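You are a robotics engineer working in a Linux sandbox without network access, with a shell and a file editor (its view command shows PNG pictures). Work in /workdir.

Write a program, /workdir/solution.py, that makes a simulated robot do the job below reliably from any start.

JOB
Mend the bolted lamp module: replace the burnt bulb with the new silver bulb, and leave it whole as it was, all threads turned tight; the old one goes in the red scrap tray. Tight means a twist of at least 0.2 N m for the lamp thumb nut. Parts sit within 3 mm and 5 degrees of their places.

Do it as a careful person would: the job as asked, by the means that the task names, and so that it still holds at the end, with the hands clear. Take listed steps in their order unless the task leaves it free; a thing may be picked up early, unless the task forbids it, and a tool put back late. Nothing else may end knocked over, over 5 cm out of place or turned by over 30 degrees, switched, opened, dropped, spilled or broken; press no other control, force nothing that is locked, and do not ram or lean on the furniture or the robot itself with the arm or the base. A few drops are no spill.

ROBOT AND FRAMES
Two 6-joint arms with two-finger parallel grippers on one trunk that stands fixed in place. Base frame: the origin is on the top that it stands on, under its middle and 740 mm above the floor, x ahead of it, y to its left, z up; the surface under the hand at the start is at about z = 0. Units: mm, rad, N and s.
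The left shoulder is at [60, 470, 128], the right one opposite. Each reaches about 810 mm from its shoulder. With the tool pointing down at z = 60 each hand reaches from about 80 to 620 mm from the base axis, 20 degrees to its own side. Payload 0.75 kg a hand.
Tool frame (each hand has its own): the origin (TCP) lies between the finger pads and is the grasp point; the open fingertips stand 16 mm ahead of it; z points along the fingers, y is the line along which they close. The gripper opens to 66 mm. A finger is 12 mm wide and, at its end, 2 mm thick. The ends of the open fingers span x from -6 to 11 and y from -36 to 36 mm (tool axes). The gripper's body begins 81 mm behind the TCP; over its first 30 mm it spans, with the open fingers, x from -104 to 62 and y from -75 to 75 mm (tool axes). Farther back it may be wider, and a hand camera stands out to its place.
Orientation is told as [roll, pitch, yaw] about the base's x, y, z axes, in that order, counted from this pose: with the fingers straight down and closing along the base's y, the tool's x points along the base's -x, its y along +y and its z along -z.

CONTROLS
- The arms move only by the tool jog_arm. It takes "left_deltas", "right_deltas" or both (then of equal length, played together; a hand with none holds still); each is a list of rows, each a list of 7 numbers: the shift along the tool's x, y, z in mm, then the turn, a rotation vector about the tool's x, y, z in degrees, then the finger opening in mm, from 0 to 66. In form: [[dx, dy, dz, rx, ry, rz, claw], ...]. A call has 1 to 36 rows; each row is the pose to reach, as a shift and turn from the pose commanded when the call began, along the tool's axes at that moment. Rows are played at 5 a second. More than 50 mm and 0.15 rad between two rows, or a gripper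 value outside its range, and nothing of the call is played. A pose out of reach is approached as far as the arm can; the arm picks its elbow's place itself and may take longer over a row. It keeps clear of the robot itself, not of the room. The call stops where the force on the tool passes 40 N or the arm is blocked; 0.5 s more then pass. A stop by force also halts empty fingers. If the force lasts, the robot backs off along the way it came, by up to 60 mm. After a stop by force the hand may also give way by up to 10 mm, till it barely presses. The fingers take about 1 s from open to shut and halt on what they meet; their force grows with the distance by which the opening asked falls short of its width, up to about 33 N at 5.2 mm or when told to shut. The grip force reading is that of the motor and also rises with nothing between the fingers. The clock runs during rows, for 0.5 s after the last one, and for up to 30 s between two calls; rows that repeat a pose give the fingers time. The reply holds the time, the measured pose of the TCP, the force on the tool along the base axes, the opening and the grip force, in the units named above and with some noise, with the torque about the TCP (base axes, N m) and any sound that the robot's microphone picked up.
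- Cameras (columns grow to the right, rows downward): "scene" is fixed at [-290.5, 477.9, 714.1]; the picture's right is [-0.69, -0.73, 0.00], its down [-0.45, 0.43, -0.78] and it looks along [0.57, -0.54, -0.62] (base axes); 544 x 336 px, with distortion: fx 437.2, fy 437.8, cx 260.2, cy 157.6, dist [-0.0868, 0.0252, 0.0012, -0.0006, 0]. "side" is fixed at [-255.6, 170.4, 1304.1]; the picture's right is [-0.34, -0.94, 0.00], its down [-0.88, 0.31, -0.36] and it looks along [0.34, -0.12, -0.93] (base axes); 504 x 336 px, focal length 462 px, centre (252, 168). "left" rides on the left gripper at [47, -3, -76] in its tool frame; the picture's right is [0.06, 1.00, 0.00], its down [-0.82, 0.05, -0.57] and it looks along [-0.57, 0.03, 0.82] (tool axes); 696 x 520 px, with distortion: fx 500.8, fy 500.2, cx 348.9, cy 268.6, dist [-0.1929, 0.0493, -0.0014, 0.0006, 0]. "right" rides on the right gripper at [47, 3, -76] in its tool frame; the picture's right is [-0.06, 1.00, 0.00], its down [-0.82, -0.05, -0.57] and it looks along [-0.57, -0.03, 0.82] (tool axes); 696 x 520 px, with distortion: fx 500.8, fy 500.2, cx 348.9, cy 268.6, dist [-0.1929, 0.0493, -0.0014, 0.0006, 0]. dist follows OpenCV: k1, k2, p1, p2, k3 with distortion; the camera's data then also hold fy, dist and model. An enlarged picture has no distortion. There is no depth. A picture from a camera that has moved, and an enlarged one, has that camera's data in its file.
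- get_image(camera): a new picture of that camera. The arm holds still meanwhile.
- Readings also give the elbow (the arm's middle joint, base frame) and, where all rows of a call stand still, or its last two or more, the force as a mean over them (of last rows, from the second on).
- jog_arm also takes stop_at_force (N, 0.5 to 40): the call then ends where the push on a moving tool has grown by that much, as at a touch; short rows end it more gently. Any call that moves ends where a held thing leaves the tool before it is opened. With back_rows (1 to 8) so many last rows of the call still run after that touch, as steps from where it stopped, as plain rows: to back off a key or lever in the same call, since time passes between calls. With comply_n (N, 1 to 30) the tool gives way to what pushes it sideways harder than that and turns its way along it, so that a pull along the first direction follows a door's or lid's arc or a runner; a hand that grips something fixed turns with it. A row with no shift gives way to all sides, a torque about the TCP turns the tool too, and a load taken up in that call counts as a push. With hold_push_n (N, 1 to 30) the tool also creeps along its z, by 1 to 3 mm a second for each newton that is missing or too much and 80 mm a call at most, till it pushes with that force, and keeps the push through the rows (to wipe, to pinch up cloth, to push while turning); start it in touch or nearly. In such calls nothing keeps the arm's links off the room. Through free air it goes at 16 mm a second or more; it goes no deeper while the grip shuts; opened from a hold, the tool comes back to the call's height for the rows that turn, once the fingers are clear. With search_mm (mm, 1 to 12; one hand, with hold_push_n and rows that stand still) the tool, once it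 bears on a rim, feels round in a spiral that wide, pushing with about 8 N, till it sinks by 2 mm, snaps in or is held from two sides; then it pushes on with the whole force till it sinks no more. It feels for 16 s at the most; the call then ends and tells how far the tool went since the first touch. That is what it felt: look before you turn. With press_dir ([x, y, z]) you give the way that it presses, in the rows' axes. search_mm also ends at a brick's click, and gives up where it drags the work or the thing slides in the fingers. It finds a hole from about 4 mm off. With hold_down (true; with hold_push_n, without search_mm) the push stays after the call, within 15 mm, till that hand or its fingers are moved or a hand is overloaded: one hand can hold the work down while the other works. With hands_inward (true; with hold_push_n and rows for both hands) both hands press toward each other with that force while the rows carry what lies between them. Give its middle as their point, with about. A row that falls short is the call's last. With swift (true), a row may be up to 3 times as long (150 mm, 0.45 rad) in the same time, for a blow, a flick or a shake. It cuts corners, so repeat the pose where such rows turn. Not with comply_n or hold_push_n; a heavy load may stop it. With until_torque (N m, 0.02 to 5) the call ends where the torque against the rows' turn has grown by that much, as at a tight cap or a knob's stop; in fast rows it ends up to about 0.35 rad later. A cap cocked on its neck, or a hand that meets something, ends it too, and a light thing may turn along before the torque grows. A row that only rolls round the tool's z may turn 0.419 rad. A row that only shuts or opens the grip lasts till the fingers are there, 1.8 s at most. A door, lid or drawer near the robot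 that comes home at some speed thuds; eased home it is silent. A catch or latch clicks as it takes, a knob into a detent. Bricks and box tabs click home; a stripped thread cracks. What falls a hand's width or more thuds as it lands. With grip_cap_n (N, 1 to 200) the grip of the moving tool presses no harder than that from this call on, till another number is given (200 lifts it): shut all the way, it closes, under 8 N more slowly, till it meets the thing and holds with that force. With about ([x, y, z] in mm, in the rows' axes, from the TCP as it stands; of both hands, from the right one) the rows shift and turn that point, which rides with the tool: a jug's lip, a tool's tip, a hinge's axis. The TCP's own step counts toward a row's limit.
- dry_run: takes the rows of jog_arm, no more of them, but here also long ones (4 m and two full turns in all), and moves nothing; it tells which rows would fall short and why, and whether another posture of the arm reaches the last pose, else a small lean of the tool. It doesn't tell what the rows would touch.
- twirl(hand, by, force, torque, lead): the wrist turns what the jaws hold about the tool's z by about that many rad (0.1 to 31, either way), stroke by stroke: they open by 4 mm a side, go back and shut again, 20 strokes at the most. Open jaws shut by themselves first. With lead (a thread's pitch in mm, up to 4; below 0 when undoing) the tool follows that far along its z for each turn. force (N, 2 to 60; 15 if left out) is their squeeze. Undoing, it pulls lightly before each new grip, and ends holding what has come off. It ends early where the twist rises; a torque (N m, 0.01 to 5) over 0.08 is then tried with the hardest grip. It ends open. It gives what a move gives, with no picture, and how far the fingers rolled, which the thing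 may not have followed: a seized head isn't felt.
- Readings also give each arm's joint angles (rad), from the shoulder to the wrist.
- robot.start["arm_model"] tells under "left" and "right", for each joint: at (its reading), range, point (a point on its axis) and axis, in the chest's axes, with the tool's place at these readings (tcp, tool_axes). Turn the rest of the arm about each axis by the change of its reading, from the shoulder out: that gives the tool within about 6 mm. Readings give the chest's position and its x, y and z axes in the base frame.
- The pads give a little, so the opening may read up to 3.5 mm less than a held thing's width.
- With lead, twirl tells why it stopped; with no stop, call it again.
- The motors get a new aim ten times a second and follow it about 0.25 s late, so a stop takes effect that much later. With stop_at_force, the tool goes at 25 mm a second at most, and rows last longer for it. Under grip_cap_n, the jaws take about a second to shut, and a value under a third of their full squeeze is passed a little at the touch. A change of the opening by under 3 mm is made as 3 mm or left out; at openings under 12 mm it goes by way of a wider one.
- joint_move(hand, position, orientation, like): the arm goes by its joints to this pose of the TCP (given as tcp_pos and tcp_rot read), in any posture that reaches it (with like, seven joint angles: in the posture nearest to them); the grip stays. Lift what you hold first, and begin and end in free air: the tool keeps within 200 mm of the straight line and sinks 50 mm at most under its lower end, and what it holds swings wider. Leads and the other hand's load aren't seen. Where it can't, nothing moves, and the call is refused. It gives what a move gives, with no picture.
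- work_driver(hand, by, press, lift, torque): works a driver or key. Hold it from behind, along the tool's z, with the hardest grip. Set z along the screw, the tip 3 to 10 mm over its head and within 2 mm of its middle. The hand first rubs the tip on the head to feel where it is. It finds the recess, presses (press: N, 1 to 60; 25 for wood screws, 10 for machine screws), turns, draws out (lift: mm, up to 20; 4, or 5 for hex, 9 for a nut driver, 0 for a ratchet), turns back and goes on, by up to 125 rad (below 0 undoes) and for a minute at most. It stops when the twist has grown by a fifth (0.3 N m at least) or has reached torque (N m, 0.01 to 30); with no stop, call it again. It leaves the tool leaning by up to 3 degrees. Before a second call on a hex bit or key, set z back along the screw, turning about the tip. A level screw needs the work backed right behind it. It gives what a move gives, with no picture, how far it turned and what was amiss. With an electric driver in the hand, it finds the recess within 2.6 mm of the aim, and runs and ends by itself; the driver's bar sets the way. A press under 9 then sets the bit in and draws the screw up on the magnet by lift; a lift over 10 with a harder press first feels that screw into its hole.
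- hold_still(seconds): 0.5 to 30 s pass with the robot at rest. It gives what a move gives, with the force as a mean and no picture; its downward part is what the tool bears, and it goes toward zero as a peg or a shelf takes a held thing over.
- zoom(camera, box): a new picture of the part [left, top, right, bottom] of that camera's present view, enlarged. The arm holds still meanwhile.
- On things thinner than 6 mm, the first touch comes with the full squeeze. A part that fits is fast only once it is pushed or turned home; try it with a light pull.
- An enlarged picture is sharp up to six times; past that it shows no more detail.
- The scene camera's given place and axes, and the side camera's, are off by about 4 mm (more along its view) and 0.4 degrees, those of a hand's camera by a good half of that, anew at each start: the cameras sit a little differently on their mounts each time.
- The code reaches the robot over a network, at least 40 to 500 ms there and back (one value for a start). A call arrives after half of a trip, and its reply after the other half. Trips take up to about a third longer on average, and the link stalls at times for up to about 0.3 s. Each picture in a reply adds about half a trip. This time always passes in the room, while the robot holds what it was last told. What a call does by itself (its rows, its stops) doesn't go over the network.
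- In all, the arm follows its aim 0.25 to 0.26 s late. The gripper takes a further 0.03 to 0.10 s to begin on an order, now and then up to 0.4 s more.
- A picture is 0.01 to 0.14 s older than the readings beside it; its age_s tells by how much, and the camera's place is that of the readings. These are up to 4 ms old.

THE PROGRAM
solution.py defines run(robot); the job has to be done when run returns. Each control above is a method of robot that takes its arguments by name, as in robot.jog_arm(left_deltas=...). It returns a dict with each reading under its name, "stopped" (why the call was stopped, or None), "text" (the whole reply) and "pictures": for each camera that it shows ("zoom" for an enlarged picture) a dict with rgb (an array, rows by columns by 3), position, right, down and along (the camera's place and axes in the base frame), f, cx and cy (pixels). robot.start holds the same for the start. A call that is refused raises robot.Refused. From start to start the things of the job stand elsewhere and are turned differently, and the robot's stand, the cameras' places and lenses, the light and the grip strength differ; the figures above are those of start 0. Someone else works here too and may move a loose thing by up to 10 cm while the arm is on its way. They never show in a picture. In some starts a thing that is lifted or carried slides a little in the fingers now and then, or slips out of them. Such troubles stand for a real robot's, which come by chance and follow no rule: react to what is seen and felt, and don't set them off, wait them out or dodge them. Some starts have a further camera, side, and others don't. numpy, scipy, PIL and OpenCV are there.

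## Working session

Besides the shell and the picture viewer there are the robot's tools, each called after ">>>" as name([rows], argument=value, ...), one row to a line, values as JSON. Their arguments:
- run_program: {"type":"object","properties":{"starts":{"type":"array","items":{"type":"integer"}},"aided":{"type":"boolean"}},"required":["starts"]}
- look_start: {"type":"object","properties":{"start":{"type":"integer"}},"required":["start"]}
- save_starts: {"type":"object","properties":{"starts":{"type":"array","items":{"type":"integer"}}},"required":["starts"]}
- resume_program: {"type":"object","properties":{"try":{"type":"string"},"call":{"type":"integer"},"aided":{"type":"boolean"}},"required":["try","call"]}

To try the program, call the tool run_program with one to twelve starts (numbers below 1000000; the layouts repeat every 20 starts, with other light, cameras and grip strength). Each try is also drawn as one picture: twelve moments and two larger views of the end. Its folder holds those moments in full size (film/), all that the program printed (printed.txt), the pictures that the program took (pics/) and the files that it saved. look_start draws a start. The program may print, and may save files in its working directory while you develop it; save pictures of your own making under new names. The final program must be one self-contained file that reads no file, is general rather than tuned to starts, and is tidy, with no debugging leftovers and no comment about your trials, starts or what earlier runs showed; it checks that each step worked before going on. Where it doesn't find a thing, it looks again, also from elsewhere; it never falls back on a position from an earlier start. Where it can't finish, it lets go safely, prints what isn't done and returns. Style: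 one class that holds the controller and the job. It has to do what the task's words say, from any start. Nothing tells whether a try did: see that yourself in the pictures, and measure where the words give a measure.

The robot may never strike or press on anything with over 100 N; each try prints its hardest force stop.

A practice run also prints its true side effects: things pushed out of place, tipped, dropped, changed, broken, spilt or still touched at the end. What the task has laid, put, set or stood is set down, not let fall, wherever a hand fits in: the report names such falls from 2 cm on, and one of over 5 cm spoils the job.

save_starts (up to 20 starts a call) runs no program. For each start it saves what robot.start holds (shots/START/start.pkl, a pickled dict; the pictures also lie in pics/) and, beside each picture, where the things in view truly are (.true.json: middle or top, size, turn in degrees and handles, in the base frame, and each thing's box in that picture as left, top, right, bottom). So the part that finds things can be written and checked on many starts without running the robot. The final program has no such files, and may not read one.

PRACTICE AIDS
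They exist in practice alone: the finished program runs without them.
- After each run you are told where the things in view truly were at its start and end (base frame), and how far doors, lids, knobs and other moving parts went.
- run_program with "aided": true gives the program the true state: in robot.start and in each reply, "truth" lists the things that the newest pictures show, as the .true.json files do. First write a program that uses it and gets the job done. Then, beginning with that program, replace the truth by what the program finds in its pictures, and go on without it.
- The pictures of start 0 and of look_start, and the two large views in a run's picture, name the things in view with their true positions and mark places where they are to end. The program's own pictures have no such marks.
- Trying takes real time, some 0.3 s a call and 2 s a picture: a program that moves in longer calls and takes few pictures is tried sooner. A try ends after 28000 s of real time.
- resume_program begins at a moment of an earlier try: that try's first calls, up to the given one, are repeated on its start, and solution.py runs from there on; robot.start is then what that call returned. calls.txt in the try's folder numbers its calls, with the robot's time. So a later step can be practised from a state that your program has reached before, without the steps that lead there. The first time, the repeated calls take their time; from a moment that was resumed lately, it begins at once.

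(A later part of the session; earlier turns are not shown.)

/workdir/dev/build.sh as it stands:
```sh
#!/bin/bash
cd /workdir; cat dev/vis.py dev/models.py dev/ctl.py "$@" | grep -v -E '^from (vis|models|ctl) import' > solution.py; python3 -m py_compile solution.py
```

```bash
cd /workdir && sed -n 420,800p dev/ctl.py
```

```text
            match = search(picture, bodies, frame, lattice((4, 4, 0, 0, 0, 0), np.ones(6)), (3, 3, 3, 1, 1, 1), blockers, tries=2)
        else:
            match = search(picture, bodies, frame, lattice((70, 70, 0, 0, 0, 10), (3.5, 3.5, 1, 1, 1, 2.5)),
                           (40, 40, 20, 5, 5, 5), blockers, slack=4, tries=6)
        if match.score < 0.42 or match.score * np.sqrt(match.count) < 3.9:
            return False
        blockers += [(body, frame @ match.move @ T) for body, T in bodies[1:]]
        exact = fit(picture, bodies[:1], frame @ match.move, PLAY, blockers, reach=(3, 2.5))
        information = exact.information / 9 + bool(parts) * np.linalg.inv(np.linalg.inv(match.information / 9 + 1e-4 * np.eye(6)) + np.diag(PLAY ** 2))
        tool, axes = self.tool(arm), self.module[:3, :3].T
        lever = np.radians(np.cross(np.eye(3), self.module[:3, 3] - tool[:3, 3])).T
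        effect = np.block([[axes, axes @ lever], [np.zeros((3, 3)), axes]])
        noise = np.linalg.inv(effect.T @ information @ effect + 1e-4 * np.eye(6)) + np.diag([0.1] * 3 + [0.04] * 3) ** 2
        self.learn_error(arm, self.module @ inv(match.move @ exact.move) @ inv(self.module) @ tool, noise)
        arm.placed = True
        return True

    def see_hold(self, arm, picture):
        """Correct the knowledge of how the part sits in the fingers, in which it may have slid and turned."""
        part, blockers = arm.held, in_the_way(picture, self.scenery())
        del blockers[1]
        pads = pose((3, 0, PAD))
        frame, bodies = inv(arm.mount) @ pads, [(part.body, inv(pads) @ arm.hold)]
        twist = 2.0 if part.body is BULB else 0.3
        match = search(picture, bodies, frame, lattice((2, 0, 2, 0, 0, 0), (0.5, 1, 1, 1, 1, 1)),
                       (1.5, 1, 1.5, 0.3, 0.7, twist), blockers, tries=2)
        for far in (1, 2):
            wide = search(picture, bodies, frame, far * lattice((9, 0, 12, 0, 24, 0), (0.6, 1, 1.2, 1, 3, 1)),
                          (6 * far, 1, 6 * far, 0.5, 12 * far, 3 * twist), blockers, tries=4 * far)
            if wide.score > match.score + 0.04:
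                match = wide
            if match.score > 0.42:
                break
        if match.score > 0.3:
            arm.hold = pads @ match.move @ bodies[0][1]

    def locate(self, picture, part, span):
        """Correct a thing's pose, known within span mm, from a picture. Returns whether it was seen there."""
        frame = pose(middle_of(part))
        bodies, step = [(part.body, inv(frame) @ part.pose)], span / 12 + 0.3
        turn = span if part.period or not stands(part.pose) else 0
        moves = lattice((span, span, span / 2 * part.askew, 0, 0, turn), (step, step, 3, 1, 1, 120 / part.reach))
        spread = np.full(6, span) if part.askew else (span, span, 1.2, 0.4, 0.4, turn / 2)
        match = search(picture, bodies, picture['view'] @ frame, moves, spread, in_the_way(picture, self.scenery(part)), tries=3)
        if match.score < 0.36 or match.count < 30:
            return False
        part.pose = frame @ match.move @ bodies[0][1]
        part.palette += palette(picture, inside(picture, match))
        return True

    def sight(self, arm, part, span):
        """Look at a thing where it should be."""
        if not self.locate(self.look(arm), part, span):
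            self.miss(part)

    @staticmethod
    def miss(part):
        part.lost = True
        raise Setback(f'the {part.name} is not where it should be')

    # ------------------------------------------------------------ searching

    def table_cells(self, arm, picture, bodies):
        """Which cells of the table the picture shows beside these bodies, and which of them look like bare table."""
        points = carry(picture['view'], TABLE)
        seen, colour = within(picture, points), colours(picture, points)
        seen[seen] = ~hidden(points[seen], in_the_way(picture, bodies + self.own_bulk()), 3.0)
        sample = seen & (self.bare if (seen & self.bare).sum() > 200 else TABLE[..., 0] < 270)
        if sample.sum() >= 200:
            arm.table_colour = picture['table'] = np.median(colour[sample], axis=0)
        off = np.log(colour / arm.table_colour)
        light = off.mean(2)
        return seen, seen & (np.linalg.norm(off - light[..., None], axis=2) < 0.07) & (light > -0.6)

    @staticmethod
    def blobs(seen, bare, reach):
        """The places where something about that large stands amid bare table, the clearest first."""
        inner, outer = disc(reach + 6), disc(reach + 36)
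        marks = seen & ~bare
        filled, around = count_around(marks, inner), count_around(seen, outer) - count_around(seen, inner)
        stray = (count_around(marks, outer) - filled) / np.maximum(around, 1)
        merit = (filled / inner.sum() - stray) * (stray < 0.5) * (around > 0.3 * (outer.sum() - inner.sum()))
        peaks = (merit > 0.1) & (merit >= cv2.dilate(merit, disc(reach + 10)))
        return TABLE[peaks][np.argsort(-merit[peaks])][:5]

    def spot(self, arm, picture, bodies, reach, period, others):
        """The best match for upright bodies among what a picture shows on the table: (score, pose)."""
        view, blockers, best = picture['view'], in_the_way(picture, others), (0.0, None)
        span = 24 + 0.3 * reach
        moves = lattice((span, span, 0, 0, 0, 45), (2.5, 2.5, 1, 1, 1, 250 / reach))
        spread = (60, 60, 3, 1, 1, 90) if arm.placed else (60, 60, 20, 5, 5, 90)
        for place in self.blobs(*self.table_cells(arm, picture, others), reach):
            for yaw in range(0, period, 90):
                frame = pose(place, rot('z', yaw))
                match = search(picture, bodies, view @ frame, moves, spread, blockers, tries=3)
                if match.count > 0.15 * sum(len(body['edges']) for body, _ in bodies) and match.score > best[0]:
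                    best = match.score, frame @ match.move
        return best

    def lookouts(self, arm, x):
        views = [upright((x, y * arm.sign, 250), 0, 24) for y in (20, 170, 310)]
        return [view for view in views if self.reaches(arm, view)]

    def find_module(self):
        for x in (200, 260, 160):
            for arm in self.arms:
                for view in self.lookouts(arm, x):
                    self.travel(arm, view)
                    picture = self.look(arm)
                    score, found = self.spot(arm, picture, self.whole_module(), 90, 180, [])
                    if score > 0.5:
                        found = max(found, spun(found, 180), key=lambda T: fit(
                            picture, self.whole_module(), picture['view'] @ T, np.ones(6), picture['hand']).score)
                        self.module = levelled(found, 0)
                        for part in (self.old_bulb, *self.cover):
                            part.pose = self.module @ part.seat
                        return
        raise RuntimeError('the module was not found')

    def take_bearings(self, arm):
        """Learn the arm's errors from several views of the module."""
        middle, seen = self.module[:3, 3], 0
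        for height, side, yaw, pitch in ((230, 30, 0, 18), (200, 60, -40, 10), (170, 0, 35, 5), (230, 80, 0, 0), (200, 120, -60, 0)):
            for back in (0, 40, 80, 120):
                turn = yaw * arm.sign if back < 40 else -60 * arm.sign
                view = upright((max(middle[0] - 20, 130), middle[1] + (side + back) * arm.sign, height), turn, pitch if back < 80 else 0)
                if self.reaches(arm, view):
                    self.travel(arm, view)
                    seen += self.see_module(arm, self.snap(arm))
                    break
            if seen == 3:
                return
        if not seen:
            raise Setback(f'the {arm.side} hand cannot make out the module')

    def survey(self, arm, x, scores):
        """Map the bare table on the arm's side, and look there for the tray and the new bulb."""
        for view in self.lookouts(arm, x):
            self.travel(arm, view)
            picture = self.look(arm)
            seen, bare = self.table_cells(arm, picture, [])
            self.seen |= seen
            self.bare |= bare
            for part in (self.tray, self.new_bulb):
                score, found = self.spot(arm, picture, [(part.body, pose())], part.reach, part.period, self.scenery(part))
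                if score > scores.get(part.name, 0.5):
                    scores[part.name], part.pose = score, levelled(found, 0)
                    self.locate(picture, part, 2)
                    part.pose = levelled(part.pose, 0)

    def mark_obstacles(self):
        """Whatever is large and no part of the job counts as a tall obstacle that leans back, as the leaflet does."""
        strange = np.uint8(self.seen & ~self.bare & (table_distance(self.scenery() + self.own_bulk()) > 25))
        strange = cv2.morphologyEx(cv2.morphologyEx(strange, cv2.MORPH_CLOSE, disc(8)), cv2.MORPH_OPEN, disc(8))
        count, labels = cv2.connectedComponents(strange)
        self.obstacles = [(hull(np.vstack([TABLE[labels == k] + shift for shift in ((0, 0, 0), (105, 0, 300), (150, 0, 0))])), pose())
                          for k in range(1, count) if np.ptp(TABLE[labels == k], axis=0).max() > 150]

    def view_of(self, point, heading, arms):
        """One of the arms, and a pose with about that yaw from which it sees the point, beside what it may hold."""
        options = []
        for arm in arms:
            for aim in ((-95, 0, 270), (95, 0, 270)) if arm.held else ((0, -55, 240),):
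                for yaw, pitch in product(range(-120, 121, 20), (20, 5, -10, -25)):
                    turn = upright((0, 0, 0), yaw, pitch)
                    view = aloft(shifted(turn, point - carry(turn @ arm.mount, aim)), arm.held, arm.hold)
                    cost = self.stretch(arm, view[:3, 3]) + 150 * arm.resting + 4 * abs(yaw - heading) - 4 * pitch
                    options.append((cost + 200 * bool(arm.held), (arm, view)))
        return cheapest(options, lambda option, _: np.inf if not self.reaches(*option) else crowding(
            carry(option[1], hand_points(OPEN)), self.own_bulk() + self.obstacles))[1]

    def likely_places(self, picture, part):
        """Where, on the table or on something known, the picture shows the colours of a lost thing; the likeliest first."""
        far, others = 900 * RAYS.reshape(-1, 3), self.scenery(part)
        like = likeness(picture, part, far) * within(picture, far) * (1 - 0.6 * hidden(far, in_the_way(picture, others), 1.0))
        like = (like * ~hidden(far, in_the_way(picture, self.obstacles + self.own_bulk()), 1.0)).reshape(RAYS.shape[:2])
        size, places = (part.reach + part.height / 2) / 500 / RAY_STEP, []
        for _ in range(6):
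            around = cv2.GaussianBlur(like, (0, 0), size / 2)
            row, column = np.unravel_index(np.argmax(around), around.shape)
            if around[row, column] < 0.06:
                break
            cv2.circle(like, (int(column), int(row)), round(1.3 * size), 0, -1)
            line = carry(inv(picture['view']), RAYS[row, column] * np.arange(40, 700, 2)[:, None])
            room = np.minimum(line[:, 2], distance(line, others))
            near, hit = np.argmax(room < max(8, 0.4 * part.reach)), np.argmax(room < 0) - max(5, part.height // 5)
            places += [line[k] for k in ((hit, near) if hit - near > 10 else (hit,)) if k > 0]
        return places

    def may_rest(self, part, T, slack):
        """Whether the part can lie in this pose: in touch with the table or with something on it, but not inside it."""
        others, points = self.scenery(part) + self.obstacles, carry(T, part.body['edges'][:, :3])
        room = np.minimum(distance(points, others), points[:, 2] + 8)
        props = distance(np.vstack([carry(B, body['edges'][:, :3]) for body, B in others]), [(part.body, T)])
        return np.mean(room < -3) < 0.1 and min(room.min(), points[:, 2].min(), props.min()) < slack

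    def sightings(self, picture, part, places):
        """The poses in which a picture may show a lost thing, the likeliest first."""
        view, blockers, found = picture['view'], in_the_way(picture, self.scenery(part)), []
        centre = pose((0, 0, -part.height / 2))
        for place in places:
            frames = [view @ pose(place, turn) @ centre for turn in attitudes(part)]
            for _, T in scan(picture, part.body, frames, 8 + 0.6 * part.reach)[:12]:
                match = fit(picture, [(part.body, centre)], T @ inv(centre), np.full(6, 20), blockers, reach=(10, 6, 4, 2.5, 2.5))
                T = inv(view) @ T @ inv(centre) @ match.move @ centre
                if evidence(picture, part, match) > 1 and self.may_rest(part, T, 12):
                    found.append((evidence(picture, part, match), T))
        distinct = []
        for _, T in sorted(found, key=lambda pair: -pair[0]):
            if all(np.linalg.norm((T - other)[:3] @ (0, 0, 15, 1)) + np.linalg.norm((T - other)[:3, 3]) > 8 for other in distinct):
                distinct.append(T)
        return distinct[:5]

    def confirm(self, part, T, first, second):
        """Check a pose that was seen in the first picture by a second one: (the evidence of both, the pose corrected)."""
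        middle = carry(T, (0, 0, part.height / 2))
        a, b = (middle - inv(picture['view'])[:3, 3] for picture in (first, second))
        if a @ b > 0.98 * np.linalg.norm(a) * np.linalg.norm(b):
            return 0.0, T
        frame = pose(middle, Rotation.align_vectors([a], [(0, 0, 1)])[0].as_matrix())
        bodies, others = [(part.body, inv(frame) @ T)], self.scenery(part)
        match = search(second, bodies, second['view'] @ frame, lattice((3, 3, 24, 0, 0, 0), (1.5, 1.5, 1.5, 1, 1, 1)),
                       (2, 2, 12, 6, 6, 6), in_the_way(second, others), tries=3)
        frame = frame @ match.move
        again = fit(first, bodies, first['view'] @ frame, (2, 2, 0.5, 1, 1, 1), in_the_way(first, others))
        merits, T = (evidence(first, part, again), evidence(second, part, match)), frame @ bodies[0][1]
        return sum(merits) * (min(merits) > 1.5 and self.may_rest(part, T, 4.5)), T

    def hunt(self, part):
        """Find a thing that has fallen or was moved, however it lies now: look about, and follow up each lead from two sides."""
        last, part.askew = part.pose[:3, 3] * (1, 1, 0), part.body is not TRAY
        views = [self.view_of(last + (x, y, 10), heading, self.arms) for x, y, heading in
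                 ((0, 0, 0), (0, 80, -80), (0, -80, 80), (-80, 0, 0), (80, 0, 0), (0, 170, 0), (0, -170, 0))]
        views += [(arm, view) for x in (200, 260, 150) for arm in self.arms for view in self.lookouts(arm, x)]
        obvious = [part.pose] + [self.module @ part.seat] * (part.body is not TRAY)
        pictures, leads, best = [], [], (0.0, None)
        while any(views) and len(pictures) < 50:
            (arm, view), *views = filter(None, views)
            self.travel(arm, view)
            picture = self.look(arm)
            places = self.likely_places(picture, part)
            sightings = self.sightings(picture, part, places)
            best = max([best, *[self.confirm(part, T, picture, earlier) for T in sightings + obvious for earlier in pictures[-3:]]],
                       key=lambda pair: pair[0])
            pictures.append(picture)
            if best[0] > max(4, 10 - 0.4 * len(pictures)):
                part.pose, part.lost = best[1], False
                return
            for lead in [T[:3, 3] for T in sightings[:1]] + places[:2]:
                if all(np.linalg.norm(lead - other) > 25 + 0.5 * part.reach for other in leads):
                    leads.append(lead)
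                    views[:0] = [self.view_of(lead, yaw_of(view) + turn, self.arms) for turn in (-60, 60)]
                    break
        raise RuntimeError(f'the {part.name} was not found')

    # ------------------------------------------------------------ choosing grips and places

    def awkwardness(self, arm, part, hold, place):
        """A cost for holding the part so at this place: for how the open hand crowds the table and what is on it."""
        tool, hand = place @ inv(hold), hand_points(opening_for(part, hold))
        points = carry(tool, hand)
        cost = 100 * (np.maximum(2.4 - 0.09 * hand[:, 2] - points[:, 2], 0) ** 2).sum()
        if cost > BEARABLE or not all(self.reaches(arm, T) for T in (aloft(stand_off(tool)), aloft(tool, part, hold), tool)):
            return np.inf
        return cost + crowding(points, self.scenery(part) + self.own_bulk() + self.obstacles)

    @staticmethod
    def wrist_cost(arm, tool):
        return 0.3 * abs(yaw_of(tool) + 15 * arm.sign)

    def landing(self, arm, part, hold, places, limit=BEARABLE):
        """The best of the (cost, place) pairs for setting down the part held so, with room for its proper grip."""
        ways = [hold] + [shifted(hold, (0, -hold[1, 3], 0))] * bool(by_tab(hold))
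        return cheapest([(cost + self.wrist_cost(arm, place @ inv(hold)), place) for cost, place in places],
                        lambda place, _: sum(self.awkwardness(arm, part, way, place) for way in ways), limit)

    def destination(self, part):
        """Where the part is to end, in all the turns that will do: (cost, place) pairs."""
        if part is self.old_bulb:
            return [(3 * np.hypot(*shift), levelled(self.tray.pose, 4) @ pose((*shift, 0), rot('z', turn)))
                    for shift in ((0, 0), (20, 0), (-20, 0), (0, 20), (0, -20)) for turn in range(0, 360, 15)]
        return [(0, spun(self.module @ part.seat, turn)) for turn in range(0, 360, part.period or 15)]

    def plan(self, part, places=()):
        """The arm and the hold with which to take the part, and to get it to one of the places if any are given."""
        start, ways = footing(part), list(holds(part, self.on_stud(part)))
        ends = np.array([start[:3, 3], *[place[:3, 3] for _, place in places]])
        options = [(cost + self.stretch(arm, ends).max() + 50 * arm.resting + self.wrist_cost(arm, start @ inv(hold)), (arm, hold))
                   for arm in self.arms for cost, hold in ways]

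        def extra(option, limit):
            cost = self.awkwardness(option[0], part, option[1], start) + 150 * sum(
                side == option[0].side and np.abs(difference(tool, start @ inv(option[1]))).max() < 10 for side, tool in part.attempts)
            return cost + self.landing(option[0], part, option[1], places, limit - cost)[0] if places and cost < limit else cost
        return cheapest(options, extra)[1]

    def room(self, part, yaw):
        """For each cell of the table, how much room there is round the part when it stands there with this yaw."""
        clear = np.minimum(table_distance(self.scenery() + self.own_bulk() + self.obstacles),
                           CELL * cv2.distanceTransform(np.uint8(self.bare), cv2.DIST_L2, 5) + 6)
        if part.period == 180 and yaw is not None:
            return cv2.erode(np.float32(clear), np.ones((1, 15) if yaw % 180 == 0 else (15, 1), np.uint8)) - 26
        return clear - part.reach

    def free_place(self, arm):
        """A place for the held part on the bare table, close to where it belongs, as upright as the hand can get it."""
        part, hold = arm.held, arm.hold
        approach = hold[2, :3]
        sideways = approach[2] > -0.7
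        axis = np.array([approach[1], -approach[0], 0]) / max(np.hypot(*approach[:2]), 1e-9)
        leans = [*range(0, part.tipping + 1, 8), 90, 180] if sideways else [0]
        home = self.destination(part)[0][1][:3, 3]
        spots = TABLE[::3, ::3]
        remoteness = np.linalg.norm(spots - home, axis=2) + 3 * np.maximum(self.stretch(self.arms[int(home[1] < 0)], spots) - 480, 0)
        options = []
        for yaw in (0, 90) if part.period == 180 and not sideways else (None,):
            room = self.room(part, yaw)[::3, ::3]
            cost = remoteness + (12 if sideways else 5) * np.maximum((90 if sideways else 45) - room, 0)
            usable = (room > 12) & (spots[..., 0] > 95) & (self.stretch(arm, spots) < 680)
            options += [(c, (spot, yaw)) for c, spot in zip(cost[usable], spots[usable])]

        def best_at(option, limit):
            spot, yaw = option
            places = []
            for lean in leans:
                leaning = nudge(np.r_[0, 0, 0, -lean * axis])
                leaning = raised(leaning, -lowest(part.body, leaning))
                turns = range(0, 360, 15) if yaw is None else (yaw, yaw + 180)
                places += [(10 * lean + 600 * (lean > part.tipping), pose(spot, rot('z', turn)) @ leaning) for turn in turns]
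            return self.landing(arm, part, hold, places, limit)
        option = cheapest(sorted(options, key=lambda pair: pair[0])[:200:8 if sideways else 1], lambda *a: best_at(*a)[0])[1]
        if option is None:
            raise Setback(f'there is no free place for the {part.name}')
        return best_at(option, BEARABLE)[1]

    # ------------------------------------------------------------ picking and placing

    def reach_round(self, arm, part, hold):
        """Bring the open fingers round the part, by what the camera shows of it."""
        def goal():
            return footing(part) @ inv(hold)
        planned, arm.grip = goal(), opening_for(part, hold)
        part.attempts.append((arm.side, planned))
        view = stand_off(planned) @ pose((15, 0, 0))
        self.travel(arm, view if self.reaches(arm, aloft(view)) else stand_off(planned))
        self.sight(arm, part, 14)
        if np.abs(difference(planned, goal())).max() > 6:
            raise Setback(f'the {part.name} has moved')
        self.glide(arm, goal() @ pose((0, 0, -30)), goal(), speed=70)
        self.sight(arm, part, 4)
        self.settle(arm, goal())

    def squeeze(self, arm, part, hold):
        self.jaws(arm, SHUT)
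        if not -5 < arm.gap - width_in(part, hold) < 3:
            self.let_go(arm, opening_for(part, hold))
            self.miss(part)
        off = unnudge(inv(self.tool(arm)) @ footing(part) @ inv(hold))
        if by_tab(hold):
            off[3] = -np.degrees(np.arctan(hold[2, 0] / hold[1, 0]))
        pads = pose((0, 0, PAD))
        arm.held, arm.hold = part, pads @ nudge(off * (1, 0, 1, by_tab(hold), 1, 0)) @ inv(pads) @ hold

    def lift(self, arm):
        """Draw the held part straight up, clear of the module, and see how it sits in the fingers."""
        self.glide(arm, aloft(self.tool(arm), arm.held, arm.hold), speed=45, touching=True)
        self.look(arm)

    def grip_for(self, part, places=()):
        """The arm and the hold for the part; such that they get it to one of the places, if there are such."""
        plan = (places and stands(part.pose) and self.plan(part, places)) or self.plan(part)
        if not plan:
            part.lost = True
            raise Setback(f'the {part.name} cannot be gripped where it lies')
        return plan

    def pick(self, part, places=()):
        arm, hold = self.grip_for(part, places)
        self.reach_round(arm, part, hold)
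        if self.on_stud(part):
            self.unscrew(arm, part)
```

```bash
cd /workdir && sed -n 800,1125p dev/ctl.py
```

```text
            self.unscrew(arm, part)
        else:
            self.squeeze(arm, part, hold)
        self.lift(arm)

    def holder(self, part):
        return next((arm for arm in self.arms if arm.held is part), None)

    def release(self, arm):
        part, arm.held = arm.held, None
        part.pose, part.askew = self.tool(arm) @ arm.hold, False
        part.attempts = []
        self.let_go(arm, opening_for(part, arm.hold))

    def let_go(self, arm, opening):
        self.jaws(arm, opening)
        self.glide(arm, stand_off(self.tool(arm)), speed=70)

    def set_down(self, arm, place):
        """Put the held part on the table or in the tray, and see that it stays there."""
        part = arm.held
        self.travel(arm, raised(place, 12) @ inv(arm.hold))
        self.look(arm)
        self.glide(arm, raised(place, -1) @ inv(arm.hold), speed=20, touching=True)
        self.release(arm)
        if lean_of(place) > 20:
            self.miss(part)
        part.pose = levelled(part.pose, lowest(part.body, place))
        self.sight(arm, part, 8)

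    def park(self, arm):
        """Put the held part on a free place, once a look from above has shown that it still is free."""
        for _ in range(3):
            place = self.free_place(arm)
            self.travel(arm, aloft(place @ inv(arm.hold), arm.held, arm.hold))
            seen, bare = self.table_cells(arm, self.look(arm), self.scenery())
            taken = cv2.morphologyEx(np.uint8(seen & ~bare), cv2.MORPH_OPEN, disc(4)) > 0
            self.bare &= ~taken
            if not (taken & (table_distance([(arm.held.body, levelled(place, 0))]) < 12)).any():
                break
        self.set_down(arm, place)

    def fetch(self, part):
        """Get the part in hand, ready for its destination; on the way, stand it up or pass it on if need be."""
        for _ in range(12):
            arm = self.holder(part)
            if not arm:
                self.pick(part, self.destination(part))
                continue
            place = self.landing(arm, part, arm.hold, self.destination(part))[1]
            if place is not None and arm.hold[2, 2] < -0.7 and not by_tab(arm.hold):
                return arm, place
            self.park(arm)
        raise RuntimeError(f'the {part.name} cannot be brought to its place')

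    def foot(self, arm):
        """The height of the held part."""
        return (self.tool(arm) @ arm.hold)[2, 3]

    def pass_ledge(self, arm, seat, ledge):
        """Centre the held part over a ledge and feel past it, trying a little to each side if it catches."""
        def at(height):
            return shifted(seat, (*offset, height - seat[2, 3])) @ inv(arm.hold)
        for offset in ((0, 0), (0, 0), (0.7, 0), (-0.7, 0), (0, 0.7), (0, -0.7)):
            self.glide(arm, at(ledge + 2.5), speed=40, touching=True)
            self.look(arm)
            self.settle(arm, at(ledge + 2), 0.45, 8)
            self.glide(arm, at(ledge - 4.5), speed=12, touching=True)
            if self.foot(arm) < ledge - 2.2:
                return True
        return False

    def insert(self, arm, seat):
        """Lower the held part over its studs or into its pocket, till it rests."""
        part = arm.held
        rest = raised(seat, THREAD * (part.body is NUT))
        for _ in range(3):
            self.travel(arm, raised(seat, CRUISE + 4 - seat[2, 3]) @ inv(arm.hold))
            self.look(arm)
            self.glide(arm, raised(seat, STUD_TOP + 6 - seat[2, 3]) @ inv(arm.hold), speed=40)
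            if all(self.pass_ledge(arm, seat, ledge) for ledge in part.ledges):
                self.glide(arm, raised(rest, -1) @ inv(arm.hold), speed=25, touching=True)
                self.look(arm)
                if self.foot(arm) < rest[2, 3] + 2:
                    return
            self.lift(arm)
        self.park(arm)
        raise Setback(f'the {part.name} does not go into its place')

    def on_stud(self, part):
        off = inv(self.module @ part.seat) @ part.pose
        return part.body is NUT and np.hypot(*off[:2, 3]) < 3 and abs(off[2, 3]) < 12 and stands(off)

    def seated(self, part, rise=0.0):
        """Whether the part was last seen in its place in the module."""
        off = inv(raised(self.module @ part.seat, rise)) @ part.pose
        turn = (yaw_of(off) + part.period / 2) % part.period - part.period / 2 if part.period else 0
        return np.linalg.norm(off[:3, 3]) < 3 and lean_of(off) < 5 and abs(turn) < 5

    # ------------------------------------------------------------ threads

    def roll(self, arm, *moves, sink=0.0, **options):
        """Turn the wrist alone, sinking by so many mm: each move is (degrees clockwise, opening, degrees a row)."""
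        aims, grips, aim = [], [], arm.aim
        for degrees, opening, step in moves:
            count = max(1, int(np.ceil(abs(degrees) / step)))
            aims += [raised(spun(aim, degrees * (k + 1) / count), -sink * bool(degrees)) for k in range(count)]
            grips += [opening] * count
            aim = aims[-1]
        return self.play_rows(arm, aims, grips, **options)

    @staticmethod
    def over(nut, yaw):
        return upright(nut.pose[:3, 3] + (0, 0, nut.pinches[0] + PAD), yaw)

    def stroke_ends(self, arm, nut):
        """The lowest and highest yaw between which the hand can swing round the nut."""
        free = [yaw for yaw in range(-120, 121, 10) if self.reaches(arm, self.over(nut, yaw))]
        low = max(min(free), min(-90, max(free) - 180))
        return low, min(max(free), low + 180)

    def regrip(self, arm, nut, yaw):
        """Open the fingers, swing round the nut to this yaw and shut them again."""
        self.roll(arm, (0, nut.opening, 1), (yaw_of(self.tool(arm)) - yaw, nut.opening, 23))
        self.settle(arm, self.over(nut, yaw), 1.2, 2)
        self.jaws(arm, SHUT)
        if arm.gap < nut.width - 6:
            self.let_go(arm, nut.opening)
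            self.miss(nut)

    def comes_up(self, arm):
        """Pull lightly. If the nut holds, give the pull up again."""
        aim, tool = arm.aim, self.tool(arm)
        self.glide(arm, raised(tool, 7), speed=35, touching=True)
        if self.tool(arm)[2, 3] - tool[2, 3] > 4:
            return True
        self.play_rows(arm, [aim], [arm.grip])
        return False

    def unscrew(self, arm, nut):
        """Undo the nut, stroke by stroke and slowly at first, till it comes away in the fingers."""
        (low, high), top, turned = self.stroke_ends(arm, nut), nut.seat[2, 3] + THREAD, 0.0
        nut.pose = levelled(nut.pose)
        for stroke in range(40):
            self.regrip(arm, nut, low + 13 * (stroke % 3) * (turned < 100))
            before = yaw_of(self.tool(arm))
            if turned < 100:
                self.roll(arm, (before - high, SHUT, 8), until_torque=0.4)
            else:
                self.roll(arm, (before - high, SHUT, 23))
            swing = yaw_of(self.tool(arm)) - before
            turned += swing
            nut.pose = raised(nut.pose, min(swing / 360, top - nut.pose[2, 3]))
            hold = inv(self.tool(arm)) @ nut.pose
            if nut.pose[2, 3] > top - 1.5 and self.comes_up(arm):
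                arm.held, arm.hold = nut, shifted(hold, (0, -hold[1, 3], 0))
                return
        raise RuntimeError('a thumb nut does not come off')

    def twist(self, arm):
        """The clockwise torque that the wrist's motor gives, friction included."""
        return self.call('hold_still', seconds=0.5)[arm.side + '_ft_torque'][2]

    def run_down(self, arm, nut):
        """Turn the gripped nut down its stud, stroke by stroke, till it bears on the shield."""
        low, high = self.stroke_ends(arm, nut)
        for _ in range(30):
            swing = max(0, yaw_of(self.tool(arm)) - low)
            nut.pose = raised(nut.pose, -min(swing / 360, nut.pose[2, 3] - nut.seat[2, 3]))
            if self.roll(arm, (swing, SHUT, 10), sink=1.5, until_torque=0.1):
                if nut.pose[2, 3] < nut.seat[2, 3] + 1.5:
                    return
            elif swing > 20:
                self.idle_twists.append(self.twist(arm))
            self.regrip(arm, nut, high)
        raise RuntimeError('a thumb nut does not take its thread')

    def tighten(self, arm, nut):
        """Turn the gripped nut on in small steps till it is tight, or as tight as the fingers can get it."""
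        low, high = self.stroke_ends(arm, nut)
        friction, most = np.median(self.idle_twists), 0.0
        for grip in range(8):
            start, twist = self.tool(arm), 0.15
            while yaw_of(self.tool(arm)) > low and np.linalg.norm(difference(start, self.tool(arm))[:2]) < 2.5:
                self.roll(arm, (3 if twist >= 0.15 else 7, SHUT, 4))
                before, twist = twist, self.twist(arm) - friction
                most = max(most, (before + twist) / 2)
                if most > TIGHT:
                    return
            if grip >= 2 and most > TIGHT - 0.06:
                return
            self.regrip(arm, nut, high - 17 * grip)
        raise RuntimeError('a thumb nut does not get tight')

    # ------------------------------------------------------------ the job

    def prepare(self, _):
        if self.module is None:
            self.find_module()
        scores = {}
        for x in (200, 260, 150):
            for arm in sorted(self.arms, key=lambda arm: arm.resting):
                if x == 200:
                    self.take_bearings(arm)
                self.survey(arm, x, scores)
            if len(scores) == 2:
                self.mark_obstacles()
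                return
        raise RuntimeError('the new bulb or the scrap tray was not found')

    def put_aside(self, part):
        if not self.holder(part):
            self.pick(part)
        self.park(self.holder(part))

    def inspect(self, part):
        """Look from above whether a thing is still where it was."""
        arm = min(self.arms, key=lambda arm: arm.resting)
        view = self.view_of(middle_of(part), yaw_of(self.tool(arm)), [arm]) or self.view_of(middle_of(part), 0, self.arms)
        if not view:
            raise RuntimeError(f'the {part.name} is out of sight')
        self.travel(*view)
        self.sight(view[0], part, 14)

    def scrapped(self, part):
        place = carry(inv(self.tray.pose), middle_of(part))
        return not self.holder(part) and np.abs(place[:2]).max() < 55 and place[2] < 45

    def scrap(self, part):
        if self.scrapped(part):
            self.inspect(self.tray)
            self.inspect(part)
        if not self.scrapped(part):
            self.fetch(part)
            self.inspect(self.tray)
            self.set_down(*self.fetch(part))

    def install(self, part):
        if not self.holder(part) and self.seated(part, THREAD * (part.body is NUT)):
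            return
        arm, seat = self.fetch(part)
        self.insert(arm, seat)
        self.release(arm)
        self.sight(arm, part, 4)
        if not self.seated(part, THREAD * (part.body is NUT)):
            raise Setback(f'the {part.name} does not sit in its place')

    def work_nut(self, nut, turn):
        """Grip the nut on its stud, turn it in the given way and see that it is down."""
        if not self.on_stud(nut):
            self.install(nut)
        arm, hold = self.grip_for(nut)
        self.reach_round(arm, nut, hold)
        self.jaws(arm, SHUT)
        turn(arm, nut)
        nut.attempts = []
        self.let_go(arm, nut.opening)
        self.sight(arm, nut, 4)
        if not self.seated(nut):
            raise Setback('a thumb nut is not down on the shield')

    def screw_down(self, nut):
        self.work_nut(nut, self.run_down)

    def make_tight(self, nut):
        self.work_nut(nut, self.tighten)

    def see_through(self, step, part):
        """Do a step; after a setback, find what got lost and begin the step again."""
        for attempt in range(10):
            try:
                for arm in self.arms:
                    if attempt and not arm.held and arm.gap < 30:
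                        self.jaws(arm, 40)
                for lost in self.things:
                    if lost.lost:
                        self.hunt(lost)
                return step(part)
            except Setback as setback:
                reason = setback
        raise RuntimeError(reason)

    def steps(self):
        """The job in its order: (what is to be done, the step, its part)."""
        return [('find the module, the new bulb and the scrap tray', self.prepare, None),
                *[(f'take a {part.name} off', self.put_aside, part) for part in self.cover[::-1]],
                ('put the burnt bulb in the scrap tray', self.scrap, self.old_bulb),
                *[(f'put a {part.name} in its place', self.install, part) for part in (self.new_bulb, *self.cover[:-2])],
                *[(f'{deed} a thumb nut', step, nut) for nut in self.nuts
                  for deed, step in (('start', self.install), ('screw down', self.screw_down))],
                *[('tighten a thumb nut', self.make_tight, nut) for nut in (self.nuts[1], *self.nuts)],
                ('see that the burnt bulb is still in the scrap tray', self.scrap, self.old_bulb)]

    def withdraw(self, arm):
        """Put down whatever the hand still holds, on a free place or else right below it, and take the hand clear."""
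        with suppress(Setback):
            if arm.held:
                self.park(arm)
        with suppress(Setback):
            if arm.held:
                tool = self.tool(arm)
                self.glide(arm, raised(tool, -lowest(arm.held.body, tool @ arm.hold)), speed=15, touching=True)
                self.release(arm)
        with suppress(Setback):
            self.jaws(arm, max(arm.grip, 40))
            self.rest(arm)

    def mend(self):
        left = self.steps()
        try:
            while left:
                self.see_through(*left[0][1:])
                del left[0]
        except Exception as error:
            print(f'Stopped because {error}. Not done: ' + '; '.join(deed for deed, *_ in left) + '.')
        for arm in self.arms:
            self.withdraw(arm)
        if not left:
            print('The lamp module is mended, and the burnt bulb is in the scrap tray.')


def run(robot):
    LampMender(robot).mend()
```

```bash
cd /workdir && dev/build.sh && wc solution.py && cat dev/devlib.py && cat dev/chaos.py && cat dev/e16.py dev/e20.py
```

```text
 1599 10291 81856 solution.py
import pickle, time as _time
np.set_printoptions(precision=2, suppress=True, linewidth=200)
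M=LampMender
import builtins,traceback
_OUT=[]
def print(*a,**k):
    if not _OUT: _OUT.append(open('out.txt','w'))
    builtins.print(*a,file=_OUT[0],flush=True)
LOG=[]
def wrap(name,after=None,before=None):
    f=getattr(M,name)
    def g(self,*a,**k):
        s=before(self,*a,**k) if before else None
        r=f(self,*a,**k)
        if after: after(self,r,s,*a,**k)
        return r
    setattr(M,name,g)
def true_of(m,part):
    key={'thumb nut':'thumb nut','new bulb':'new silver','scrap tray':'scrap tray'}.get(part.name,part.name)
    ts=[t for t in getattr(m,'truth',[]) if key in t['name'] and 'centre' in t]
    if not ts: return ''
    P=part.pose if all(a.held is not part for a in m.arms) else [m.tool(a)@a.hold for a in m.arms if a.held is part][0]
    c=carry(P,(0,0,(part.height-2*(part.body is BULB))/2)); t=min(ts,key=lambda t:np.linalg.norm(t['centre']-c))
    return f"mine {c.round(1)} yaw {yaw_of(P):.0f} lean {lean_of(P):.1f} true {t['centre']} {t['yaw']} {t['tilt']}"
def _call(m,r,s,name,**k):
    m.ncalls=getattr(m,'ncalls',0)+1
    if name=='get_image':
        m.truth=r.get('truth',[]); m.npic=getattr(m,'npic',-1)+1
        arm=[a for a in m.arms if a.side==k['camera']]
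        if arm:
            a=arm[0]; p=r['pictures'][k['camera']]
            LOG.append(dict(call=m.ncalls,pic={q:v for q,v in p.items() if q in('f','fy','cx','cy','dist')},jpg=cv2.imencode('.png',p['rgb'])[1],side=a.side,state=state(m),truth=m.truth))
    if r.get('stopped'): print(f'   !! call {m.ncalls} stopped:',r['stopped'])
    for l in r.get('text','').split('\n'):
        if 'sound' in l or 'microphone' in l or 'heard' in l: print(f'   !! call {m.ncalls}',l)
BODIES=dict(NUT=NUT,SHIELD=SHIELD,SLEEVE=SLEEVE,CLAMP=CLAMP,BULB=BULB,TRAY=TRAY,BASE=BASE,POST=POST,ARM_BASE=ARM_BASE)
class P(pickle.Pickler):
    def persistent_id(self,o):
        for k,v in BODIES.items():
            if o is v: return k
class U(pickle.Unpickler):
    def persistent_load(self,k): return BODIES[k]
def state(m):
    import io
    st={k:v for k,v in m.__dict__.items() if k!='robot'}; st['reading']={k:v for k,v in m.reading.items() if k not in('pictures',)}
    b=io.BytesIO(); P(b).dump(st); return b.getvalue()
def revive(b,robot=None):
    import io
    m=M.__new__(M); m.__dict__.update(U(io.BytesIO(b)).load()); m.robot=robot; return m
def ck(m,name):
    open(f'ck_{m.ncalls}.pkl','wb').write(state(m)); print('== checkpoint',name,'call',m.ncalls,'t',m.reading['time'])
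def resume(robot,run,call): return revive(open(f'/workdir/runs/{run}/ck_{call}.pkl','rb').read(),robot)
def save_log(): pickle.dump(LOG,open('log.pkl','wb')); pickle.dump(JL,open('jl.pkl','wb'))
wrap('call',_call)
LAST=[]
_search=search
def search(*a,**k):
    r=_search(*a,**k); LAST.append(r); del LAST[:-4]; return r
fm=lambda r: f'{r.score:.2f}/{r.count}'
wrap('see_module',lambda m,r,s,arm,p: print(f'  [{len(LOG)-1}] module {fm(LAST[-1])}',difference(s,m.tool(arm)) if r else 'no'),lambda m,arm,p:m.tool(arm))
wrap('see_hold',lambda m,r,s,arm,p: print(f'  [{len(LOG)-1}] hold {fm(LAST[-2])} wide {fm(LAST[-1])}',difference(s,arm.hold),true_of(m,arm.held)),lambda m,arm,p:arm.hold)
wrap('locate',lambda m,r,s,p,part,*a,**k: print(f'  [{len(LOG)-1}] locate {part.name} {bool(r)} {fm(LAST[-1])}',difference(s,part.pose),true_of(m,part)),lambda m,p,part,*a,**k:part.pose)
wrap('spot',lambda m,r,s,arm,p,bodies,reach,*a: print(f'  [{len(LOG)-1}] spot r{reach} {r[0]:.2f}',None if r[1] is None else unnudge(r[1]),f'{_time.process_time()-s:.1f}s'),lambda *a:_time.process_time())
wrap('settle',lambda m,r,s,arm,goal,*a: print(f'  settle {m.ncalls-s}',difference(m.tool(arm),goal)) if a and a[0]<1 else None,lambda m,*a:m.ncalls)
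wrap('glide',lambda m,r,s,arm,*g,**k: print('  touch',difference(m.tool(arm),g[-1]),m.reading[arm.side+'_contact_force']) if k.get('touching') else None)
for _n in ('put_aside','scrap','install','screw_down','make_tight'):
    wrap(_n,None,lambda m,part,_n=_n: ck(m,_n+' '+part.name))
wrap('reach_round',None,lambda m,arm,part,hold: print(' reach',arm.side,part.name,stance(footing(part)@inv(hold)),'pitch',round(180-lean_of(hold))))
wrap('set_down',None,lambda m,arm,place: print(' set_down',place[:3,3],'lean',round(lean_of(place)),stance(place@inv(arm.hold))))
wrap('insert',None,lambda m,arm,seat: ck(m,'insert'))
wrap('plan',lambda m,r,s,*a: print(f'  plan {_time.process_time()-s:.1f}s',r and r[0].side),lambda *a:_time.process_time())
wrap('free_place',lambda m,r,s,*a: print(f'  free_place {_time.process_time()-s:.1f}s',unnudge(r)),lambda *a:_time.process_time())
wrap('sightings',lambda m,r,s,*a: print(f'  [{len(LOG)-1}] sightings {_time.process_time()-s:.1f}s',np.round(a[2][:2]).tolist(),*[f'{T[:3,3].round()} lean {lean_of(T):.0f};' for T in r[:2]],'TRUE',true_of(m,a[1]).split('true')[-1]),lambda *a:_time.process_time())
wrap('confirm',lambda m,r,s,*a: r[0]>4 and print(f'  [{len(LOG)-1}] confirm {r[0]:.1f} {fm(LAST[-1])}',r[1][:3,3].round(),f'lean {lean_of(r[1]):.0f}'))
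Setback.__init__=lambda self,text:(print('   !! SETBACK',text),Exception.__init__(self,text))[1]
wrap('twist',lambda m,r,s,arm: print(f'  twist {r} yaw {yaw_of(m.tool(arm)):.1f} lag {yaw_of(m.forward(arm,arm.q)[0])-yaw_of(arm.aim):.2f}',m.tool(arm)[:3,3],arm.gap,m.reading[arm.side+'_grasp_force']))
wrap('hunt',None,lambda m,part: ck(m,'RECOVER '+part.name))
JL=[]
def _gl_after(m,r,s,arm,*g,**k):
    q=m.joints_for(arm,g[-1],arm.q)
    if q is not None: JL.append(dict(side=arm.side,q0=s,want=q,got=arm.q.copy(),k=k,n=len(g),call=m.ncalls))
wrap('glide',_gl_after,lambda m,arm,*g,**k:arm.q.copy())
def guarded(f):
    def run(robot):
        try: f(robot)
        except Exception as e:
            print(traceback.format_exc()); builtins.print('EXC',type(e).__name__,str(e)[:100])
        finally: save_log()
    return run
def go_on(robot,cases,last=None):
    import glob
    t=robot.start['time']
    run,call=min(cases,key=lambda c:abs(resume(robot,*c).reading['time']-t))
    m=resume(robot,run,call); print('resumed',run,call)
    all_steps(m,m.step_number,last and m.step_number+last)
def all_steps(m,k0=0,last=None):
    st=m.steps()
    for k in range(k0,last or len(st)):
        m.step_number=k; m.see_through(st[k][1],st[k][2])
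    for arm in m.arms: m.withdraw(arm)
    print('DONE',m.reading['time'],m.ncalls)
RNG=np.random.default_rng(0); CHAOS=dict(p=0.5,done=set(),once=True)
_cross=M.cross
def cross(self,arm,goal):
    part=arm.held
    far=np.linalg.norm(goal[:2,3]-self.tool(arm)[:2,3])
    if part and far>60 and id(part) not in CHAOS['done'] and RNG.random()<CHAOS['p']:
        CHAOS['done'].add(id(part))
        a,b=stance(self.tool(arm)),stance(goal); u=RNG.uniform(0.1,0.9)
        _cross(self,arm,aloft(from_stance(a+(b-a)*u),part,arm.hold))
        d=(b-a)[:3]*(1,1,0); d=d/np.linalg.norm(d)
        arm.held=None
        self.play_rows(arm,[shifted(arm.aim,d*k*15) for k in (1,2,3)],[part.width+10]*3)
        part.pose=self.tool(arm)@arm.hold
        self.play_rows(arm,[arm.aim]*3,[0]*3)
        print('   !! CHAOS drop',part.name,part.pose[:3,3])
        self.miss(part)
    _cross(self,arm,goal)
M.cross=cross
@guarded
def run(robot):
    all_steps(LampMender(robot))
@guarded
def run(robot):
    global RNG
    RNG=np.random.default_rng(int(abs(robot.start['left_tcp_pos'][0])*10))
    all_steps(LampMender(robot),0,14)
```

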